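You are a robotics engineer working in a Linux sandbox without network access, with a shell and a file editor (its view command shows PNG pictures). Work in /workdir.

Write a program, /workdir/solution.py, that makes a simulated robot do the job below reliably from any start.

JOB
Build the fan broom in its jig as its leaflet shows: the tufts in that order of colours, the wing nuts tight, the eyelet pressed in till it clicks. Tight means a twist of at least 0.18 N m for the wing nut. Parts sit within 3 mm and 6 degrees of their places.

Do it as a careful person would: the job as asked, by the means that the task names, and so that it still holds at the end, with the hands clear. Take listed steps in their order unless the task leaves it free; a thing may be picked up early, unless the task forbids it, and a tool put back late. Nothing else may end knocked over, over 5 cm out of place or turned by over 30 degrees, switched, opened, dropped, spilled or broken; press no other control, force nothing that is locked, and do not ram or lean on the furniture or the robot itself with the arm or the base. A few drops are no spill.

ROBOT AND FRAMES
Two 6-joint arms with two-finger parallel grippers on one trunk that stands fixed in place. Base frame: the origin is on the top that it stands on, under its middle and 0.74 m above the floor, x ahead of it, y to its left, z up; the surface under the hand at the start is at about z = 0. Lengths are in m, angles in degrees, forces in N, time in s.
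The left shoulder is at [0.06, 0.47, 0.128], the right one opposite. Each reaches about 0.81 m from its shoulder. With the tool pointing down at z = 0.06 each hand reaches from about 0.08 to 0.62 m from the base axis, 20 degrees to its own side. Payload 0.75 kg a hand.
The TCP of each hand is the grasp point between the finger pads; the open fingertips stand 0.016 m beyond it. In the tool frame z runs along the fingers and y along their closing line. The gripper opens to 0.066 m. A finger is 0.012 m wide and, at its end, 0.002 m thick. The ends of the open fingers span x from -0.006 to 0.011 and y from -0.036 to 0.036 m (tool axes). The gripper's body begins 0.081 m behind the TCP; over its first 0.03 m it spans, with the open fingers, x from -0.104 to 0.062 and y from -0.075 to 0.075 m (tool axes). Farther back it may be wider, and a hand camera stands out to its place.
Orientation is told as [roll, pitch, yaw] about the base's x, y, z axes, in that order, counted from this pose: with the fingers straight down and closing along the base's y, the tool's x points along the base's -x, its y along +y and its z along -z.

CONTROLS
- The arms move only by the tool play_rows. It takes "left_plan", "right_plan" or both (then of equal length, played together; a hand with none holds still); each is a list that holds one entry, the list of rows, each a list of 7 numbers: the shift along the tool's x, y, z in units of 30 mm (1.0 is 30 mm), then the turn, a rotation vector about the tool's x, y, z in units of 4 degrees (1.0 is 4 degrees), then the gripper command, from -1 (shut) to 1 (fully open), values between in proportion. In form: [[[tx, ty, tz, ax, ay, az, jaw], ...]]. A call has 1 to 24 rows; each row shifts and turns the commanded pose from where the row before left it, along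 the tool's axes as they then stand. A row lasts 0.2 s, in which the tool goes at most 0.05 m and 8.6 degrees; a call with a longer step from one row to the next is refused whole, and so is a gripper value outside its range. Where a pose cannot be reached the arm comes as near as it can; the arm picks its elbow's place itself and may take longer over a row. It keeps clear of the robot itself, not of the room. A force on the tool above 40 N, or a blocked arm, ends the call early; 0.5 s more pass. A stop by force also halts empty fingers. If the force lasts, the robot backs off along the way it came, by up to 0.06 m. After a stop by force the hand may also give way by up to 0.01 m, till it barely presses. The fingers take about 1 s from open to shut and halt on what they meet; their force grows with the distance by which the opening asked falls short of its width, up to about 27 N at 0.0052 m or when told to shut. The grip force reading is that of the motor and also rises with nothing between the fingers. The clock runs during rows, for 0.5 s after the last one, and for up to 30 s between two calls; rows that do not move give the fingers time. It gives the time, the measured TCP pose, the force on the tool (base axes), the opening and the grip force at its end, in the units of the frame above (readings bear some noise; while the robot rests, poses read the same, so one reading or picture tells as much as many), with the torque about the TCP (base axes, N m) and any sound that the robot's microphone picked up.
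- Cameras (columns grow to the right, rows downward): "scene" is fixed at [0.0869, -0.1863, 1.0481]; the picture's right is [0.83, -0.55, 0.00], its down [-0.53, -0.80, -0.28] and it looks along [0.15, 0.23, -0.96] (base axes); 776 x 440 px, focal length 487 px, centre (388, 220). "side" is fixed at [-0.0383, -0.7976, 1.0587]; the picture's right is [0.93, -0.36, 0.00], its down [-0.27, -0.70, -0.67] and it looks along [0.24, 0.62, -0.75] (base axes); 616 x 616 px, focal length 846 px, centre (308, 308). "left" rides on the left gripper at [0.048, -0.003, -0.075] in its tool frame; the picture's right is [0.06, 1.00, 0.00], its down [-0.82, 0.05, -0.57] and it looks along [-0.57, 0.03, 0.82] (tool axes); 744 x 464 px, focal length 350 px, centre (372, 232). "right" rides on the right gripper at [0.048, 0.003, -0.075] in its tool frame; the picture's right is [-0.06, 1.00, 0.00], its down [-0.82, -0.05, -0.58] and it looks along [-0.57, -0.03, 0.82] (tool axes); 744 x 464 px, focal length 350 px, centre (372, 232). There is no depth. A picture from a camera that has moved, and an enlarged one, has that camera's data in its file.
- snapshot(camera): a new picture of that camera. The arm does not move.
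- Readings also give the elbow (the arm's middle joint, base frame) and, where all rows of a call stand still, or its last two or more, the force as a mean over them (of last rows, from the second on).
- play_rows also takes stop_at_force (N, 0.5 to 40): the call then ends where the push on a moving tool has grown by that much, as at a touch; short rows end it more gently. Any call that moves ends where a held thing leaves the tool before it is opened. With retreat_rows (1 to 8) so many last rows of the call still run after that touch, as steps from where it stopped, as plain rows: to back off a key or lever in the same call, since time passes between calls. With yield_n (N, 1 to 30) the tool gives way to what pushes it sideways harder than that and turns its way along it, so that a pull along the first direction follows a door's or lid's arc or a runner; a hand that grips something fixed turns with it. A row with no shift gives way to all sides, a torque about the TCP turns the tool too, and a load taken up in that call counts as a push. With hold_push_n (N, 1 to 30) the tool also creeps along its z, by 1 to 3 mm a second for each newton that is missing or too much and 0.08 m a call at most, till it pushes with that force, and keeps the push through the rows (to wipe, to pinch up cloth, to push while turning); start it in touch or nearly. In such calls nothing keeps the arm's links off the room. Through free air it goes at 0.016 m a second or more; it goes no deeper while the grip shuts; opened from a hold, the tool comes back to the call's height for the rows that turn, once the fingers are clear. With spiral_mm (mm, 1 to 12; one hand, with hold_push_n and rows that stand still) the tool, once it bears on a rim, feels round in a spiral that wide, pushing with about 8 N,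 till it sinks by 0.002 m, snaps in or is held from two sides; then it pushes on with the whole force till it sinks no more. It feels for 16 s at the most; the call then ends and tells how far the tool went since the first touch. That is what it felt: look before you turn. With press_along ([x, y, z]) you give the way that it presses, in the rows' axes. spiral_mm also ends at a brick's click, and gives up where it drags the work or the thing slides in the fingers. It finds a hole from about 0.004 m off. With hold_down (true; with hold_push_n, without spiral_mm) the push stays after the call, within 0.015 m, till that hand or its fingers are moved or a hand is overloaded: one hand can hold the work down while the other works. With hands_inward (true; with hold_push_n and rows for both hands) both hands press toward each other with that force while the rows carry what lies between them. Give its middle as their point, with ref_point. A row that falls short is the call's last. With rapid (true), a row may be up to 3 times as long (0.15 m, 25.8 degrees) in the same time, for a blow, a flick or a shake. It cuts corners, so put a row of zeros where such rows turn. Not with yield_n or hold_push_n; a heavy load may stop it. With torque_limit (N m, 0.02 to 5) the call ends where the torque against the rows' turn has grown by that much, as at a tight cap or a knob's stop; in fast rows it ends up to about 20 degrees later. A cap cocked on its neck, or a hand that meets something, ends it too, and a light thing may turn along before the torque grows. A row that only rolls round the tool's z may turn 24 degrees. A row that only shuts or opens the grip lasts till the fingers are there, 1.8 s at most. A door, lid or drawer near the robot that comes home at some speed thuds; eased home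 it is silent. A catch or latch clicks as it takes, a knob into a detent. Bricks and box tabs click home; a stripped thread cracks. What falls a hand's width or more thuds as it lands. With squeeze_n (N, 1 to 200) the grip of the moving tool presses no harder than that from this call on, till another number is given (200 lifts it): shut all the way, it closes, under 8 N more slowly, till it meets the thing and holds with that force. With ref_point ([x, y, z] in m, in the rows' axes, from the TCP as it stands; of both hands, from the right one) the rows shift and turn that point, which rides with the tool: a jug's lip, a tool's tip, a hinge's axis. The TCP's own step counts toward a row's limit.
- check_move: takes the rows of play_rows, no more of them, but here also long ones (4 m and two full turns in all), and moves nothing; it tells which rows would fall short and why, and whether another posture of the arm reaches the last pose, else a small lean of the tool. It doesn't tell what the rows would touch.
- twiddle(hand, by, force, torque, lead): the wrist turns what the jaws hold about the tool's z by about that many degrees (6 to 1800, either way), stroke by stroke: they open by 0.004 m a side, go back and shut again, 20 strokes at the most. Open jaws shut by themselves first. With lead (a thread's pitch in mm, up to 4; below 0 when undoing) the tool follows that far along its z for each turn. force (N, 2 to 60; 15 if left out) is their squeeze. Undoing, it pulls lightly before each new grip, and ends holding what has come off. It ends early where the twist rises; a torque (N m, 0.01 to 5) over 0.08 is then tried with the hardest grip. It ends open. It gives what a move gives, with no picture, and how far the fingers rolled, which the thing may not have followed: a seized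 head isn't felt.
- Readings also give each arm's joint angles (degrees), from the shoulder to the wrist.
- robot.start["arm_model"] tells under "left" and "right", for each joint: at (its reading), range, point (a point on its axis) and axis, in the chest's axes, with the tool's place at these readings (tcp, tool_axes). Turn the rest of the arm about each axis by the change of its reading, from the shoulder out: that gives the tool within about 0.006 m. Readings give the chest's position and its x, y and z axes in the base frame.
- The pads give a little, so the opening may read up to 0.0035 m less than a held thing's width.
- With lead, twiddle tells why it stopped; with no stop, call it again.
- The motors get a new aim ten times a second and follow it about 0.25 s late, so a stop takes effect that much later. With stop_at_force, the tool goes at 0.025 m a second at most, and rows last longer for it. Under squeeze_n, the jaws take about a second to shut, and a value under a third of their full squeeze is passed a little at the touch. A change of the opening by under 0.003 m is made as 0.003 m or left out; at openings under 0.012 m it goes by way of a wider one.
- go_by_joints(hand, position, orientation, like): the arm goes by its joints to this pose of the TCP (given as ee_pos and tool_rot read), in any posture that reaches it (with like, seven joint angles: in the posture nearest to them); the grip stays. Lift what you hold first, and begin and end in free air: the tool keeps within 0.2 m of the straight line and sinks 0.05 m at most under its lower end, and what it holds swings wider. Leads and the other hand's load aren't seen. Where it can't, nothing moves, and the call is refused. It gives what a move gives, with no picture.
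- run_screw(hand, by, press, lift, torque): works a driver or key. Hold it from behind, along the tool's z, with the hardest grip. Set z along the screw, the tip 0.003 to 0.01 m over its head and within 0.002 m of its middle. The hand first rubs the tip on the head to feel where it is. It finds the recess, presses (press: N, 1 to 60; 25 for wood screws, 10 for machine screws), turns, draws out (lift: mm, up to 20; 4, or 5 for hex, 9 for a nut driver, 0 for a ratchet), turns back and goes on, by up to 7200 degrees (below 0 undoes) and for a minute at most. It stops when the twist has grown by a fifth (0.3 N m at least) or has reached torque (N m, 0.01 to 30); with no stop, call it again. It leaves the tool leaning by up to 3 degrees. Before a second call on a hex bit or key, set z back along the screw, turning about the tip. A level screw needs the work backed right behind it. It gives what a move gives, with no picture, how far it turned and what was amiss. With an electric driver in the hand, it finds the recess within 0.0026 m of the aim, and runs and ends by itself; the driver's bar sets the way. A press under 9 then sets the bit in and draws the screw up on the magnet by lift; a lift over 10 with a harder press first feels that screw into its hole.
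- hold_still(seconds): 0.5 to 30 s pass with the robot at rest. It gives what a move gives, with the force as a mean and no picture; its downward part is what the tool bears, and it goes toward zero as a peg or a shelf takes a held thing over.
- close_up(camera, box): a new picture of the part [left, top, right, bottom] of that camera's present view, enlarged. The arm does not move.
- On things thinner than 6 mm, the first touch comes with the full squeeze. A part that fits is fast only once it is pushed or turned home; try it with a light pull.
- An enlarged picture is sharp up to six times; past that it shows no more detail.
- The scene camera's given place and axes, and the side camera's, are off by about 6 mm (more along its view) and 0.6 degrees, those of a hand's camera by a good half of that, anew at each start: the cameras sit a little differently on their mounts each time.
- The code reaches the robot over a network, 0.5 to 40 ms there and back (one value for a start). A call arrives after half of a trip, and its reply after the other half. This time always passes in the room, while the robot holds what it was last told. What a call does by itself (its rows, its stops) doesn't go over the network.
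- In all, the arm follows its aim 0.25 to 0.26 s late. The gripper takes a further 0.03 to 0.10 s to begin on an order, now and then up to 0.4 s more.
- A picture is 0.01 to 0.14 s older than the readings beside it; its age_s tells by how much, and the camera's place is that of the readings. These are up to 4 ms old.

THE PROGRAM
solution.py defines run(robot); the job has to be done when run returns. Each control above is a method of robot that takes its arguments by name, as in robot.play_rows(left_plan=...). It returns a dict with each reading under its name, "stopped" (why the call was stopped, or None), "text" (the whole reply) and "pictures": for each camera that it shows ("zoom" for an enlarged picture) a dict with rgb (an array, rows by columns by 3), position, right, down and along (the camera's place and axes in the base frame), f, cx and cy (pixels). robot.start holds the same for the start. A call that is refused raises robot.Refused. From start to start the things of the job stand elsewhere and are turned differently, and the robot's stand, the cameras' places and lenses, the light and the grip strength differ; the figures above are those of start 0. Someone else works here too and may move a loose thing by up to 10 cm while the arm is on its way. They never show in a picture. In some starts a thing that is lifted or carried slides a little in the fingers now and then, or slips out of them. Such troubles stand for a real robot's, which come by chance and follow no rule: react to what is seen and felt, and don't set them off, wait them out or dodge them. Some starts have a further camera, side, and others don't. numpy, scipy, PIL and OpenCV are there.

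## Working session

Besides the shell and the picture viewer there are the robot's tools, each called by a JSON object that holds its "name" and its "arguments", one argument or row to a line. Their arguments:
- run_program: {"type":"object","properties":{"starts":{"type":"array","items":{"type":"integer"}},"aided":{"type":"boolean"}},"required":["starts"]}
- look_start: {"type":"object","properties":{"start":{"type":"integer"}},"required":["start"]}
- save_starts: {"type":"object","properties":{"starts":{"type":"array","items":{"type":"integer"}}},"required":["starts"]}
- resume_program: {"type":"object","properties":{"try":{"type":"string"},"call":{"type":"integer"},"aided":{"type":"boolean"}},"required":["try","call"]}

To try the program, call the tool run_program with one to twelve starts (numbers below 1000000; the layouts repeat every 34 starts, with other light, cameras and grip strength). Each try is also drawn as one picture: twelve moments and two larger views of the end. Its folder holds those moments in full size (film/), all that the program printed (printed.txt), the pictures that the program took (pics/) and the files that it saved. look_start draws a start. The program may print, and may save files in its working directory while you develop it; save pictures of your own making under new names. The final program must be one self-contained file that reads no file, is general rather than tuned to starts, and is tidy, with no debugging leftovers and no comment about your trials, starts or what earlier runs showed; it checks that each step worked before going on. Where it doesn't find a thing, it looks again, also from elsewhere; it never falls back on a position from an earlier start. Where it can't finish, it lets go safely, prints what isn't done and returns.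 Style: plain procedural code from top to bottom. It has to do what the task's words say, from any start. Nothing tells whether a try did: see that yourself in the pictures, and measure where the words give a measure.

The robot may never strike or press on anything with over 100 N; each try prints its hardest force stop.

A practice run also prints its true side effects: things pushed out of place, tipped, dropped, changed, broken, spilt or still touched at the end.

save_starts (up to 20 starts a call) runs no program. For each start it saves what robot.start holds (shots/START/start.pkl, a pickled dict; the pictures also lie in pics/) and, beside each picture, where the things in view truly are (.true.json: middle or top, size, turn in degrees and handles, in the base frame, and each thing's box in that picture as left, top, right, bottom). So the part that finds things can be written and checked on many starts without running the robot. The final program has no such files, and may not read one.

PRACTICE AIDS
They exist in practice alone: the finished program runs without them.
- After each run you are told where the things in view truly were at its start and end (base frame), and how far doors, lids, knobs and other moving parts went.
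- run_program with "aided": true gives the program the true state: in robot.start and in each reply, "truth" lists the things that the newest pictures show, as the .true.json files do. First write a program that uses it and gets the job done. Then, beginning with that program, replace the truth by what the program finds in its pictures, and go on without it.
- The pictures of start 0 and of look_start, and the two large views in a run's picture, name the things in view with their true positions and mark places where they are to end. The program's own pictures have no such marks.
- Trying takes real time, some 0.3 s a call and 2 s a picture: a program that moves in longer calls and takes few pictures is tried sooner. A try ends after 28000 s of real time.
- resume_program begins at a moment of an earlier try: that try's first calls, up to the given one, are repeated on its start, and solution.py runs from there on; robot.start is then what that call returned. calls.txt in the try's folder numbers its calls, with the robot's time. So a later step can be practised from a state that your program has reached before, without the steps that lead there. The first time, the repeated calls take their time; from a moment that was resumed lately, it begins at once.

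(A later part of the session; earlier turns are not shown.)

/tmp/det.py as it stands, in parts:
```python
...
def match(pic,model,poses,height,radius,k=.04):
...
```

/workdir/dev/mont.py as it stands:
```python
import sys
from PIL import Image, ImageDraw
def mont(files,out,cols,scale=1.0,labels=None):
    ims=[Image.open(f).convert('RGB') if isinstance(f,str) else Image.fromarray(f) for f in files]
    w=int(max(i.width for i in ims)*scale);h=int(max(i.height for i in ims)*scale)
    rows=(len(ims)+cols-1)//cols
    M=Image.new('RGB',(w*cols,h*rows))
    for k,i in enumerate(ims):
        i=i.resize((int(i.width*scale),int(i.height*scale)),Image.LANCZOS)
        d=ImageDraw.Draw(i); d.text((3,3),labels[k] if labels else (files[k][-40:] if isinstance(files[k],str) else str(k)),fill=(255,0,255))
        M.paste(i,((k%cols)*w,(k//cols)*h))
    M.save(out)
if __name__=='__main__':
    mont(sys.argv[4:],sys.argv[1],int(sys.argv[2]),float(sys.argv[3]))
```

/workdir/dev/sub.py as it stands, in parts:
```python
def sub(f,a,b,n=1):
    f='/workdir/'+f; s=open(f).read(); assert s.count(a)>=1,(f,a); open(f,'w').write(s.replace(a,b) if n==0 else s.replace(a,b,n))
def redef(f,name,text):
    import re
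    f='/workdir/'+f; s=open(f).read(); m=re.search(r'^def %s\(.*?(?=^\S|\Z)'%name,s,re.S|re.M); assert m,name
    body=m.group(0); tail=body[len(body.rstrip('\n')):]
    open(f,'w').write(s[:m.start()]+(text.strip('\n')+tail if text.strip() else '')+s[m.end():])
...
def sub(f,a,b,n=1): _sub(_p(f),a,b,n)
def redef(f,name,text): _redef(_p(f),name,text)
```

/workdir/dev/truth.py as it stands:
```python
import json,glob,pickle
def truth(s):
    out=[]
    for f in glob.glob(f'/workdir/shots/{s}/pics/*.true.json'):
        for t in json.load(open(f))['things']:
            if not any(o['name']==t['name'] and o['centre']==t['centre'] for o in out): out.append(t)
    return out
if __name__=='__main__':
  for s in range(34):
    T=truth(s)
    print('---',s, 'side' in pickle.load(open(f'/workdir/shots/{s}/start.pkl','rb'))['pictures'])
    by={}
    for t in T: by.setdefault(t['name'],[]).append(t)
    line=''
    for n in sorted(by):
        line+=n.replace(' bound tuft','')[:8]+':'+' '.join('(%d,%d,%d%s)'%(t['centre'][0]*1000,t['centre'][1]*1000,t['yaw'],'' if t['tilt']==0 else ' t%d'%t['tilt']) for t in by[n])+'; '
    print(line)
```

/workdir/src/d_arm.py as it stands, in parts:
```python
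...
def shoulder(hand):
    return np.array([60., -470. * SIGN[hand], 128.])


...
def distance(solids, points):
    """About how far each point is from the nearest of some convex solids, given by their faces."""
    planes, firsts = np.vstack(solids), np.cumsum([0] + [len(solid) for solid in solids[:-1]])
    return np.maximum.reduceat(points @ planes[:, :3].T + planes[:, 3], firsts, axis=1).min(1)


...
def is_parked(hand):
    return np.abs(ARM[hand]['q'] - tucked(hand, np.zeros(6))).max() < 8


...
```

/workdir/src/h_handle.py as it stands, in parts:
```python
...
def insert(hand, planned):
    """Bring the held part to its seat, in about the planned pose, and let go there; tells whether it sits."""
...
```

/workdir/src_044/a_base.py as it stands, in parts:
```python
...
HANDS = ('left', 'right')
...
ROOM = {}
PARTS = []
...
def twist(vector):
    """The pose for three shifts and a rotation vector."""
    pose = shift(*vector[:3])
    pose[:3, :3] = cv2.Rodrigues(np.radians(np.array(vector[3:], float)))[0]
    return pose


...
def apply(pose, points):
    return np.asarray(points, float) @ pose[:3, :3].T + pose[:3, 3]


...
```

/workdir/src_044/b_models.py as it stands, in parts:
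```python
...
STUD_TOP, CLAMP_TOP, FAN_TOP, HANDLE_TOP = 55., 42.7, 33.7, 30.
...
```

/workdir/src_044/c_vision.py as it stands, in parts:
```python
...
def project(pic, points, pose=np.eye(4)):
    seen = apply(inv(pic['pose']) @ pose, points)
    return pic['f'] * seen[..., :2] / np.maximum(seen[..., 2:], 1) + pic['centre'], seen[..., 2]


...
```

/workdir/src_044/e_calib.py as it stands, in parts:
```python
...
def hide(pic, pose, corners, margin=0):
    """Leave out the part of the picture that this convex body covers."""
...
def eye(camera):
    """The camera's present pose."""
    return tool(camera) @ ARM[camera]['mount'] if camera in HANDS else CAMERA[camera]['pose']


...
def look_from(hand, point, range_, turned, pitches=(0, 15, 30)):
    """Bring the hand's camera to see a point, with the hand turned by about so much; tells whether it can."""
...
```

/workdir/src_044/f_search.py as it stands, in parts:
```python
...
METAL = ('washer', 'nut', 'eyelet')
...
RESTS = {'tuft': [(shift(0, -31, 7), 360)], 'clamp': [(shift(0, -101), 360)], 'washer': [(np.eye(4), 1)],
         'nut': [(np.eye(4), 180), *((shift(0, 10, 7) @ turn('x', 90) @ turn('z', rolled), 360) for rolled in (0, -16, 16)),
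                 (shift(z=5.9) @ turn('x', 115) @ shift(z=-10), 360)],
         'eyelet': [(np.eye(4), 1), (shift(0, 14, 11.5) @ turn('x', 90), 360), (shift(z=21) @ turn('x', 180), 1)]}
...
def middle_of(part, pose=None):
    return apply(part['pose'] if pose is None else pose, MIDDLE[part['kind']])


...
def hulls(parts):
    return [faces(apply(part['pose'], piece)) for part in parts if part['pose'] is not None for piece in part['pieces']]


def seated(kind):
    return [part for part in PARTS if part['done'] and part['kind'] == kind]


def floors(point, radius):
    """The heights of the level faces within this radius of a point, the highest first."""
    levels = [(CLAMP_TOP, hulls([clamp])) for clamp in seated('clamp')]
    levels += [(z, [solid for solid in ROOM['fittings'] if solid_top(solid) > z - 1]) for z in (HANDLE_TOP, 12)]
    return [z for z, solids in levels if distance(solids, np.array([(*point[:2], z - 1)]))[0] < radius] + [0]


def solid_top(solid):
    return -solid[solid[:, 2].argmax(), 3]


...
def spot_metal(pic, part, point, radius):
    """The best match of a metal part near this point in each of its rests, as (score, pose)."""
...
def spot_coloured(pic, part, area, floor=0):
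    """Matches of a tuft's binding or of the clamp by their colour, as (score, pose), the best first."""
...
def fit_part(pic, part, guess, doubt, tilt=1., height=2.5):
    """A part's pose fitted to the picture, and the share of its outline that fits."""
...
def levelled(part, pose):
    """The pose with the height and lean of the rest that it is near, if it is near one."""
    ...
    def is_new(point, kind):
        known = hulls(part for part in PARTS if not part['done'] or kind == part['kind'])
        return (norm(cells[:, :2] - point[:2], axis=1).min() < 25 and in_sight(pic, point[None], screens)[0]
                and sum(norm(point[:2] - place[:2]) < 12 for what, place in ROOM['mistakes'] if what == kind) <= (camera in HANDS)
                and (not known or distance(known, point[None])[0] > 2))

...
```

```bash
cd /workdir; cat dev/sum.py | head -60; cat dev/lib.py | head -80; cat dev/creep.py
```

```text
import sys,re,glob
# compact story of a run: sum.py RUN [STARTS...]  (env FROM=kind)
run=int(sys.argv[1]); starts=sys.argv[2:] or sorted((re.search(r'start(\d+)',d).group(1) for d in glob.glob('/workdir/runs/%03d_*'%run)),key=int)
for s in starts:
    out=[]; cur=None
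    for l in open('/workdir/runs/%03d_start%s/log.txt'%(run,s)):
        m=re.match(r'\[(\d+) t(\d+) p(\d+)\] (.*)',l)
        if not m: continue
        n,t,p,x=m.groups()
        if x.startswith('plan ====='):
            k=re.match(r'plan ===== (.*?) \(.*\) (left|right) (seat|rest)',x); c=re.search(r'cost (\d+)',x).group(1)
            nm=k.group(1); nm=nm[0].upper() if 'tuft' in nm else nm[0]
            out.append(' %s%s%s@%s'%(nm+'w'*(' w10/' in x),k.group(2)[0] if k.group(3)=='rest' else k.group(2)[0].upper(),'(%s)'%c if int(c)>12 else '',p)); last=''
        elif 'TROUBLE' in x:
            r=x.split('TROUBLE')[1].strip()[:46].replace('the ','')
            if not out or out[-1]!='{%s}'%r: out.append('{%s}'%r)
        elif x.startswith('check_seat'): out.append('+' if 'True' in x[:16] else '-')
        elif x.startswith('try_seat False'): out.append('x')
        elif x.startswith('check_tufts'): out.append('{MOVED}' if 'MOVED' in x else '')
        elif x.startswith('SHORT'): out.append('#')
        elif 'UNSEEN' in x: out.append('u')
        elif 'SLID' in x: out.append('~')
        elif x.startswith('pick False'): out.append('?')
        elif x.startswith('tighten'): out.append('T' if 'True' in x else 't!')
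        elif x.startswith('press_home'): out.append('P' if 'True' in x else 'p!')
        elif x.startswith('search'): out.append('S' if 'True' in x[:12] else 's!')
        elif x.startswith('heard'): out.append('<%s>'%x[7:12])
        elif x.startswith('STOP') and 'torque' not in x and 'held thing' not in x: out.append('[%s]'%x.split(':')[1][:25])
        elif x.startswith('real'): out.append(' '+x.split(',')[0])
    print('==',s,''.join(out)[:int(__import__('os').environ.get('MAX',900))])
import glob,sys,pickle,time,os
sys.path.insert(0,'/workdir/dev')
for _f in sorted(glob.glob('/workdir/src/[a-y]_*.py')): exec(compile(open(_f).read(),_f,'exec'))
from mont import mont
from truth import truth
np.set_printoptions(precision=2,suppress=True,linewidth=200)
def start(s): return pickle.load(open(f'/workdir/shots/{s}/start.pkl','rb'))
def u8(a): return np.clip(a,0,255).astype(np.uint8)
def overlay(pic,model,pose,s=2,im=None,col=(0,255,0),edges=None):
    if im is None: im=cv2.resize(u8(pic['rgb']),None,fx=s,fy=s,interpolation=cv2.INTER_CUBIC)
    P=model['points'][(edges or outline)(model,pic,pose)[0]]
    for u,v in project(pic,P,pose)[0]: cv2.circle(im,(int(u*s*16)-8,int(v*s*16)-8),16,col,-1,cv2.LINE_AA,4)
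    return im
def true_jig(s):
    T=truth(s); w=[t for t in T if t['name']=='broom stock']
    c=w[0]['centre'] if w else {14:(.335,-.075),19:(.335,-.025)}[s]
    return flat(c[0]*1000,c[1]*1000-15,0)
def rundir(n): return glob.glob(f'/workdir/runs/{n:03d}_*')[0] if isinstance(n,int) else '/workdir/runs/%03d_start%d'%n
def loadlog(n):
    L=pickle.load(open(rundir(n)+'/log.pkl','rb'))
    for l in L: l['raw']['rgb']=cv2.imdecode(l['raw']['rgb'],1)
    return L
def loadstate(n):
    a,r,c,p=pickle.load(open(rundir(n)+'/state.pkl','rb')); ARM.update(a); ROOM.update(r); CAMERA.update(c); PARTS[:]=p
    for q in PARTS: q.update({k:v for k,v in make_part(q['kind'],q['colour']).items() if k in('solids','model','pieces')})
    ROOM['model']=make_model(jig_solids(),3)
def repic(l):
    if l['arm']: ARM[l['camera']].update(l['arm'])
    CAMERA.setdefault(l['camera'],dict(pose=l['pose']))['gains']=l['gains']
    pic=prepare(l['camera'],l['raw']); pic['pose']=l['pose']
    return pic
COLS=dict(red=RED,yellow=YELLOW,green=GREEN,blue=BLUE)
def tpose(t):
    n=t['name'].split()[-1]; x,y,z=np.array(t['centre'])*1000; a=t['yaw']
    if n=='nut': return flat(x,y,a,7)@turn('x',90)@shift(z=-10) if t['tilt']>45 else flat(x,y,a,z-10)
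    if n=='washer': return flat(x,y,0,12)
    if n=='eyelet': return flat(x,y,0,0)
    if n=='bar': return flat(x,y,a+90)@shift(0,-86)
    return flat(x,y,a+90,7)@shift(0,-83.5)
def true_parts(s):
    out=[]
    for t in truth(s%34):
        n=t['name'].split()[-1]
        if n in('nut','washer','eyelet','bar','tuft'):
            p=dict(_PT.setdefault((n,t['name']),None) or make_part({'bar':'clamp'}.get(n,n),COLS.get(t['name'].split()[0]))); _PT[n,t['name']]=dict(p); p['pose']=tpose(t); out.append(p)
    return out
_PT={}
def say(*a): print(*a)
def scatter(series,w=300,h=240,title='',lim=None):
    im=np.full((h,w,3),255,np.uint8); X=np.concatenate([s[0] for s in series]); Y=np.concatenate([s[1] for s in series])
    x0,x1,y0,y1=lim or (X.min(),X.max()+1e-9,Y.min(),Y.max()+1e-9)
    f=lambda x,y:(int(8+(x-x0)/(x1-x0)*(w-16)),int(h-8-(y-y0)/(y1-y0)*(h-16)))
    cv2.line(im,f(x0,0),f(x1,0),(200,200,200)); cv2.line(im,f(0,y0),f(0,y1),(200,200,200))
    for (xs,ys),c in zip(series,[(220,0,0),(0,150,0),(0,0,220),(0,0,0),(200,120,0),(150,0,150)]*5):
        for x,y in zip(xs,ys): cv2.circle(im,f(x,y),2,c,-1)
    cv2.putText(im,title+' x%.2f..%.2f y%.2f..%.2f'%(x0,x1,y0,y1),(2,10),0,.35,(0,0,0)); cv2.rectangle(im,(0,0),(w-1,h-1),(0,0,0))
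    return im
_MOM={}
def at_moment(run,l):
    if run not in _MOM: _MOM[run]=list(pickle.load(open(rundir(run)+'/moments.pkl','rb')).values())
    a,r,p,n,idx,cams=min(_MOM[run],key=lambda m:abs(m[3]-l['call']+.6))
    ROOM.update(r); PARTS[:]=[dict(q) for q in p]; ARM.update({h:dict(v) for h,v in a.items()})
    for h in HANDS: ARM[h]['part']=PARTS[idx[h][0]] if idx[h] else None
is_allowed=lambda *a: True
ROOM.setdefault('misses',[])
exec(open('/workdir/dev/lib.py').read())
# radial offset of each seated tuft (truth), in the stock's frame, whenever it changes
run=int(sys.argv[1])
for st in map(int,sys.argv[2:]):
    L=loadlog((run,st)); S=None; last={}; print('== start',st)
    for i,e in enumerate(L):
        T=e['truth'] or []
        for t in T:
            if 'stock' in t['name']: S=t
        if S is None: continue
        O=flat(*(np.array(S['centre'][:2])*1000),S['yaw']+90)@shift(0,-15); O=flat(*O[:2,3],0)
        ch=[]
        for t in T:
            if 'tuft' in t['name']:
                c=apply(inv(O),np.array(t['centre'])*1000); r=norm(c[:2]); a=np.degrees(np.arctan2(c[0],c[1])); k=round(a/12)
                if abs(c[2]-27)<2 and abs(r-177.8)<15 and abs(a-12*k)<3:
                    if k not in last or abs(last[k]-r)>1.4: ch.append((k,round(r-177.8,1))); last[k]=r
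        if ch: print(i+1,e['stack'][1:5],ch)
```

```bash
cd /workdir; python3 dev/sum.py 44; python3 dev/sum.py 39; grep -H -E "left the tool.*(glide)" runs/0{39,40,44}*/log.txt | sed 's#runs/##; s#/log.txt##' | cut -c1-60
```

```text
== 1 S BL@24{blue tuft was not where it had been seen}S BL@26+ YL@35+ YL@44- YL@53+ RL@62{left arm did not get there: stopped in row}S RL@66+ RL@75+ GL@84+ GL@93+ cR@104+ wR@118+ wR@132+ wR@146+ nr(17)@160 nL@165+T nr(26)@181{nut was not where it had been seen}S nl(22)@184{nut was not where it had been seen}S nwl(29)@217{nut was not where it had been seen}S{no plan ([202, 165, 10], 127, 0)}{nut lies where no hand can take it}S{no plan ([417, 201, 7], 61, 90)}{nut lies where no hand can take it}S nl(36)@303{nut was not where it had been seen}S{no plan ([307, 214, 7], 8, 90)}{nut lies where no hand can take it}{capped} real 2277 s
== 2 S BL@22+ YL@31+ YL@40+ RL@49+ RL@58- RL@67+ GL@76+ GL@85{green tuft was gone when hand came dow}S GL@88~+ cR@101+ wR@117+ wR@133+ wR@149+ nr(19)@165? nr(18)@166 nR@171+T nr(54)@191 nr(17)@196 nR@201+T nl(16)@221 nR@226+T eR@246+<snap>P real 2346 s
== 5 S BL@26+ YL@35+ YL@44+ RL@53+ RL@62<thud>{left arm did not get there: stopped in row}S{no plan ([354, -4, 7], 85, 0)}{red tuft lies where no hand can take it}S{no plan ([352, 1, 7], 85, 0)}{red tuft lies where no hand can take it}S{no plan ([357, 38, 7], 95, 0)}{red tuft lies where no hand can take it}S{no plan ([357, -12, 7], 80, 0)}{red tuft lies where no hand can take it}{capped} real 406 s
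== 8 S BL@22+ YL@31+ YL@40+ RL@49+ RL@58+ GL@67+ GL@76- GR@85- GR@94+ cR@107+ wR@121+ wR@135~x+ wR@154+ nr(16)@168 nR@173+T nr(23)@191 nR@196+t!T nwr(20)@218 nR@223+T eR@241+[ the force on the tool pa]<snap>P real 2033 s
== 11 S nwl(20)@28 BL@33+ YL@42+ YL@51+ RL@60+ RL@69+ GL@78+ GR@87+ cR@100+ wR@114+ wR@128+ wR@142+ nr(20)@156 nR@161+T nR@179+T nr(16)@197 nR@202+T eR@220+[ the force on the tool pa]<snap>P real 1874 s
== 14 S Yl@23 BL@28+ YL@37+ YL@46+ RL@55~+ RL@64+ GL@73+ GL@82+ cR@95+ wR@109+ wR@123+ wR@137+ nwr(23)@151{fingers missed nut} nwr(24)@153? nwr(26)@154{fingers missed nut} nwr(27)@156? nwr(53)@157 nR@162+{nut was not seen on its stud}S nR@181xx{a pose is out of reach}{right arm did not get there: stopped in ro}{capped} real 1563 s
== 21 S Gl@22 BL@27+ YL@36+ YL@45+ RL@54+ RL@63+ GL@72+ GR@81+ cR@94+ wR@108+ wR@122+ wR@136ux~~x{washer sits askew in fingers} wR@150? wR@151+ nr(18)@165 nR@170+T{MOVED}s!{green tuft was not found}s!{green tuft was not found}s!{green tuft was not found}s!{green tuft was not found}{capped} real 1678 s
== 32 S BL@26+ YL@35+ YR@44+ RL@53+ RL@62+ GL@71+ GL@80+ cR@93+ wR@107+ wR@121+ wR@135+ nwr(21)@149~ nR@154+T nr(17)@172? nr(16)@173 nR@178{fingers missed nut} nR@180xxxxxxxx{nut would not go in} nR@223{fingers missed nut} nR@225{fingers missed nut} nR@227{nut slipped out of fingers}{capped} real 1560 s
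== 2 S BL@22+ YL@35+ YL@48+ RL@61+ RL@74+ GL@87+ GL@100+ cR@113{a pose is out of reach} cR@116{a pose is out of reach} cR@119{a pose is out of reach} cR@122{a pose is out of reach} cR@125{a pose is out of reach}{capped} real 490 s
== 3 S BL@25+ YL@38+ YL@51+ RL@64+ RL@77+ GL@90+ GL@103~+ cR@116+ wR@130+ wR@144+ wR@158{washer was not seen in its seat}S{no hold on washer is within reach}{capped} real 609 s
== 5 S BL@24+ YL@37+ YL@50+ RL@63+ RL@76+ GL@89+ GL@102+ cR@115{a pose is out of reach} cR@118{a pose is out of reach}{right arm was stopped: stopped in row 5 (r}S cR@122{a pose is out of reach}{right arm was stopped: stopped in row 5 (r}S cR@126{a pose is out of reach} cR@129{a pose is out of reach}{capped} real 496 s
== 8 S BL@22+ YL@35+ YL@48+ RL@61+ RL@74+ GL@87+ GL@100- GR@113+ cR@126+ wR@140+ wR@154+ wR@168~+ nr(16)@182{fingers missed nut} nr(16)@184{nut was not where it had been seen}S nr(16)@200{nut was not where it had been seen}S{no hold on nut is within reach}{capped} real 824 s
== 11 S nl(21)@27 BL@32+ YL@45+ YL@58+ RL@71+ RL@84+ GL@97+ GR@110+ cR@123+ wR@137+ wR@151+ wR@165~x{washer was not seen in its seat}S{no hold on washer is within reach}{capped} real 705 s
== 14 S Yl@25 BL@30+ YL@43+ YL@56+ RL@69~+ RL@82+ GL@95+ GL@108+ cR@121+ wR@135+ wR@149+ wR@163+ nr(108)@177{nut was not where it had been seen}S nr(17)@213{nut was not where it had been seen}S{no hold on nut is within reach}{capped} real 857 s
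== 17 S Gl@25 BL@30+ YL@43+ YR@56+ RL@69+ RL@82x+ GL@103+ GR@116+ cR@129+ wR@143- wR@157? wr(109)@158 wr(101)@163 wr(101)@168{capped} real 607 s
== 29 S nl(19)@35 BL@40+ YL@53+ YL@66+ RL@79+ RL@92? RL@93+ GL@106+ GL@119- GL@132+ cr@145 cL@150+ wR@164~+ wR@178+ wR@192+ nL@206+T nr(107)@224{nut was gone when hand came down}S nr(22)@247? nr(23)@248{nut was not where it had been seen}S nr(109)@260{nut was gone when hand came down}S nr(110)@273{nut was gone when hand came down}S nr(110)@284 nr(16)@289<thud,><thud>{right arm was stopped: stopped in row 14 (}{capped} real 1325 s
039_start29:[919 t1098 p292] STOP stopped in row 14 (right h
039_start5:[390 t389 p121] STOP stopped in row 5 (right hand
039_start5:[411 t409 p125] STOP stopped in row 5 (right hand
040_start1:[203 t418 p56] STOP stopped in row 23 (left hand)
040_start1:[222 t437 p61] STOP stopped in row 3 (left hand):
040_start32:[100 t304 p39] STOP stopped in row 3 (right hand
040_start6:[271 t477 p131] STOP stopped in row 15 (right han
044_start1:[612 t241 p65] STOP stopped in row 5 (left hand):
044_start14:[1138 t990 p197] STOP stopped in row 12 (right h
044_start5:[540 t254 p65] STOP stopped in row 21 (left hand)
```

```bash
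cd /workdir; cat dev/seg.sh; W=200 dev/seg.sh 44 1 178 215 | head -90
```

```text
#!/bin/bash
# seg.sh RUN START P0 P1 [grep -v pattern]
awk -v a=$3 -v b=$4 '{p=$3; gsub(/[^0-9]/,"",p); if (p+0>=a && p+0<=b) print}' /workdir/runs/$(printf %03d $1)_start$2/log.txt | grep -v -E "${5:-spot_metal|fit recognise}" | sed -E 's/ t[0-9]+ p/ p/; s/ +/ /g' | cut -c1-${W:-170}
[1341 p178] look_at_seat ['0.87', '0.87', '0.87'] [1.2 1.6 0.8] [-0.3 -1.3 0.6 0.3 0.9 -0. ]
[1342 p179] look_at_nut foot 45.7 yaw 94 [([418, 36, 55], -86.0, 0, [0.045, 0.065])] cpu 2.2
[1342 p179] tighten True cpu 4.5
[1345 p180] look_at_seat ['0.82', '0.83', '0.82'] [ 0.2 1.5 -0.5] [-0.2 -1.4 0.6 0.3 0.8 0.2]
[1346 p181] check_tufts [-2.2, -1.7, -1.7, -2.2, -1.2, -2.2, 0.3] 
[1396 p181] plan ===== nut ([346, -172, 7], -161, 90) right rest [150. -56.] w36/42 lean 35,45 cost 26 cpu 4.2
[1399 p182] recognise nut 0.85 [ 346. -172. 7.] cpu 3.5
[1399 p182] find_again TROUBLE the nut was not where it had been seen
[1399 p182] pick TROUBLE the nut was not where it had been seen
[1399 p182] bring TROUBLE the nut was not where it had been seen
[1402 p184] recognise nut 1.63 [ 345. -173. 9.] cpu 3.3
[1402 p184] scan right missing [] cpu 3.5
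[1402 p184] search True [('nut', ([348, -172, 7], -162, 90))] cpu 3.9
[1451 p184] plan ===== nut ([348, -172, 7], -162, 90) left rest [ 70. 104.] w36/50 lean 35,45 cost 22 cpu 4.5
[1454 p185] find_again TROUBLE the nut was not where it had been seen
[1454 p185] pick TROUBLE the nut was not where it had been seen
[1454 p185] bring TROUBLE the nut was not where it had been seen
[1458 p187] recognise nut 1.62 [ 345. -175. 9.] cpu 3.2
[1462 p191] scan right missing ['nut'] cpu 14.9
[1465 p193] recognise nut 1.73 [ 347. -173. 9.] cpu 3.1
[1466 p194] recognise nut 0.66 [ 407. -235. 9.] cpu 3.2
[1469 p197] recognise nut 0.66 [ 451. -247. 9.] cpu 3.3
[1469 p197] scan right missing ['nut'] cpu 16.4
[1472 p199] recognise nut 1.67 [ 349. -173. 9.] cpu 3.3
[1478 p205] scan right missing ['nut'] cpu 25.1
[1482 p208] recognise nut 1.71 [ 347. -177. 9.] cpu 2.6
[1483 p209] recognise nut 0.84 [ -67. -471. 9.]
[1484 p210] recognise nut 0.96 [635. 319. 9.]
[1484 p210] recognise nut 0.75 [ 499. -135. 9.]
[1484 p210] recognise nut 0.93 [343. 635. 9.]
[1485 p211] recognise nut 0.99 [29. 41. 9.]
[1486 p212] recognise nut 1.25 [217. 179. 9.] cpu 2.9
[1486 p212] recognise nut 1.13 [423. 205. 9.] cpu 2.6
[1487 p213] recognise nut 0.86 [ -57. -591. 9.]
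[1487 p213] recognise nut 1.07 [469. 189. 9.]
[1487 p213] recognise nut 1.15 [371. 217. 9.] cpu 2.6
[1488 p214] recognise nut 1.12 [269. 211. 9.] cpu 2.9
[1488 p214] recognise nut 0.77 [389. 643. 9.]
[1488 p214] recognise nut 1.27 [329. 219. 9.] cpu 2.7
[1488 p214] recognise nut 1.18 [299. 223. 9.] cpu 2.7
[1489 p215] recognise nut 0.77 [-25. 677. 9.]
[1489 p215] recognise nut 1.02 [ 403. -237. 9.] cpu 2.6
[1489 p215] recognise nut 1.07 [183. 177. 9.]
[1489 p215] recognise nut 1.04 [ 403. -199. 9.] cpu 2.6
[1489 p215] recognise nut 0.84 [77. 9. 9.]
```

```bash
cd /workdir/dev; COLS=3 S=0.55 python3 show.py 44 1 181 182 183 184 185 186 >/dev/null; echo ok
```

```text
ok
```

View /workdir/viz/show.png

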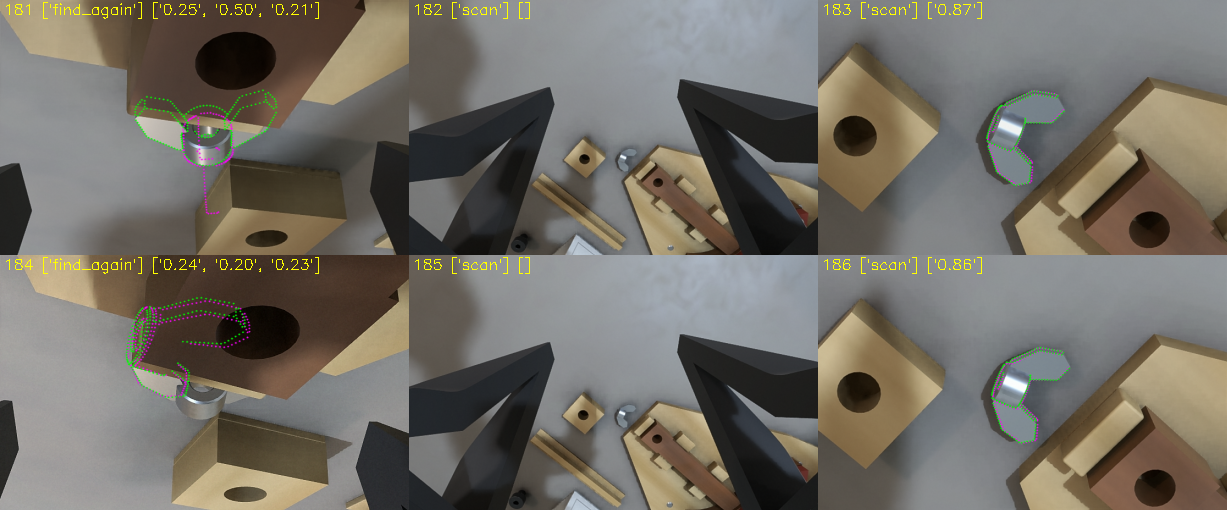

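```bash
cd /workdir; cp -r src src_046; cat dev/sub.py; cat > /tmp/e1.py <<'EOF'
import sys; sys.path.insert(0,'/workdir/dev')
from sub import sub, redef

# ---- e_calib
sub('e_calib','''def hide_fingers(pic''','''def without(pic, bodies, margin):
    """The picture without what these convex bodies, and so many mm around them, cover."""
    pic = dict(pic, free=pic['free'].copy())
    for corners in bodies:
        hide(pic, np.eye(4), corners, round(margin * pic['f'] / norm(corners.mean(0) - pic['pose'][:3, 3])))
    return pic


def hide_fingers(pic''')
sub('e_calib','''def find_jig(pic):''','''def views_of(point, range_, turns, count):
    """Bring a camera to see a point from so many sides, one after the other; gives its hand each time."""
    hands = sorted(HANDS, key=lambda hand: norm(point[:2] - shoulder(hand)[:2]) + 200 * is_parked(hand))
    return itertools.islice((hand for hand in hands for turned in turns if look_from(hand, point, range_, turned)), count)


def find_jig(pic):''')

# ---- f_search
sub('f_search','''pose=None, last=None, done=False, fast=False)''','''pose=None, last=None, done=False, fast=kind not in ('nut', 'eyelet'), off=0., pushes=0)''')
redef('f_search','floors','''def floors(point, radius):
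    """The heights of the level faces within this radius of a point, the highest first."""
    stock = [solid for solid in ROOM['fittings'] if solid_top(solid) > HANDLE_TOP - 1] + hulls(seated('tuft'))
    levels = (CLAMP_TOP, hulls(seated('clamp'))), (HANDLE_TOP + 1, stock), (12, ROOM['fittings'])
    return [z for z, solids in levels if solids and distance(solids, np.array([(*point[:2], z - 2)]))[0] < radius] + [0]
''')
sub('f_search','''def on_level(''','''def without_twins(pic, part):
    """The picture without the seated parts that have this part's colour."""
    colour = part['solids'][0][1]
    return without(pic, [apply(other['pose'], corners) for other in PARTS if other['done']
                         for corners, material in other['solids'] if material == colour], 2)


def on_level(''')
redef('f_search','fit_coloured','''def guesses_near(pic, part, middle, floor, radius):
    """Poses, if any, in which a part on this floor would look as the picture does about this point."""
    if part['kind'] in METAL:
        return [pose for score, pose in spot_metal(pic, part, middle, radius, [floor]) if score > .25]
    area = np.repeat(middle[:2], 2) + np.tile((-radius, radius), 2)
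    return [pose for _, pose in itertools.islice(spot_coloured(without_twins(pic, part), part, area, floor), 1)]


def fit_coloured(pic, part, guess, **doubts):
    """The pose of a tuft or the clamp that lies about where it is guessed, or None."""
    middle, rest = middle_of(part, guess), RESTS[part['kind']][0][0]
    guesses = guesses_near(pic, part, middle, middle[2] - middle_of(part, rest)[2], 20) + [guess]
    pose, share = max((fit_part(pic, part, pose, 4, **doubts) for pose in guesses), key=lambda fit: fit[1])
    return pose if share > .5 else None


def fit_both(pics, part, pose):
    """A part's pose in any attitude, fitted to pictures from different sides, and the share of its outline that fits."""
    points = part['model']['points'][::7]
    for doubt in (5, 3, 1.5):
        fits = [fit_part(pic, part, pose, doubt, 2 * doubt, doubt) for pic in pics]

        def misfit(vector):
            return np.ravel([(project(pic, points, pose @ twist(vector))[0] - project(pic, points, fit)[0]) * share / pic['f']
                             for pic, (fit, share) in zip(pics, fits)])

        pose = pose @ twist(least_squares(misfit, np.zeros(6), max_nfev=6).x)
    return pose, np.mean([fit_part(pic, part, pose, .7, .5, .5)[1] for pic in pics])
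''')
sub('f_search','''def spot_metal(pic, part, point, radius):
    """The best match of a metal part near this point in each of its rests, as (score, pose)."""
    for floor, (rest, span) in itertools.product(floors(point, radius + 12), RESTS[part['kind']]):''','''def spot_metal(pic, part, point, radius, levels=()):
    """The best match of a metal part near this point in each of its rests, on its floor or at these levels, as (score, pose)."""
    for floor, (rest, span) in itertools.product(levels or floors(point, radius + 12), RESTS[part['kind']]):''')
sub('f_search','''if floors(middle_of(part, match[1]), 7)[0] == floor),''','''if levels or floors(middle_of(part, match[1]), 7)[0] == floor),''')
sub('f_search','''abs(place[2, 3] - floor) < 8:''','''-8 < place[2, 3] - floor < 6:''')
sub('f_search','''    def is_new(point, kind):
''','''    def is_new(point, kind):
''')
sub('f_search','''            if score > 1.05 and is_new(middle_of(part, pose), kind):
                part['pose'] = levelled(part, pose)
''','''            middle = middle_of(part, pose)
            by_straw = any(distance(hulls([tuft])[2:], np.array([(*middle[:2], tuft['pose'][2, 3])]))[0] < 25 for tuft in seated('tuft'))
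            if score > 1.05 + .25 * by_straw and is_new(middle, kind if score < 1.5 else None, kind):
                part['pose'] = levelled(part, pose)
''')
EOF
echo
```

```text
def sub(f,a,b,n=1):
    f='/workdir/'+f; s=open(f).read(); assert s.count(a)>=1,(f,a); open(f,'w').write(s.replace(a,b) if n==0 else s.replace(a,b,n))
def redef(f,name,text):
    import re
    f='/workdir/'+f; s=open(f).read(); m=re.search(r'^def %s\(.*?(?=^\S|\Z)'%name,s,re.S|re.M); assert m,name
    body=m.group(0); tail=body[len(body.rstrip('\n')):]
    open(f,'w').write(s[:m.start()]+(text.strip('\n')+tail if text.strip() else '')+s[m.end():])
_sub,_redef=sub,redef
def _p(f): return f if '/' in f else 'src/%s.py'%f
def sub(f,a,b,n=1): _sub(_p(f),a,b,n)
def redef(f,name,text): _redef(_p(f),name,text)
```

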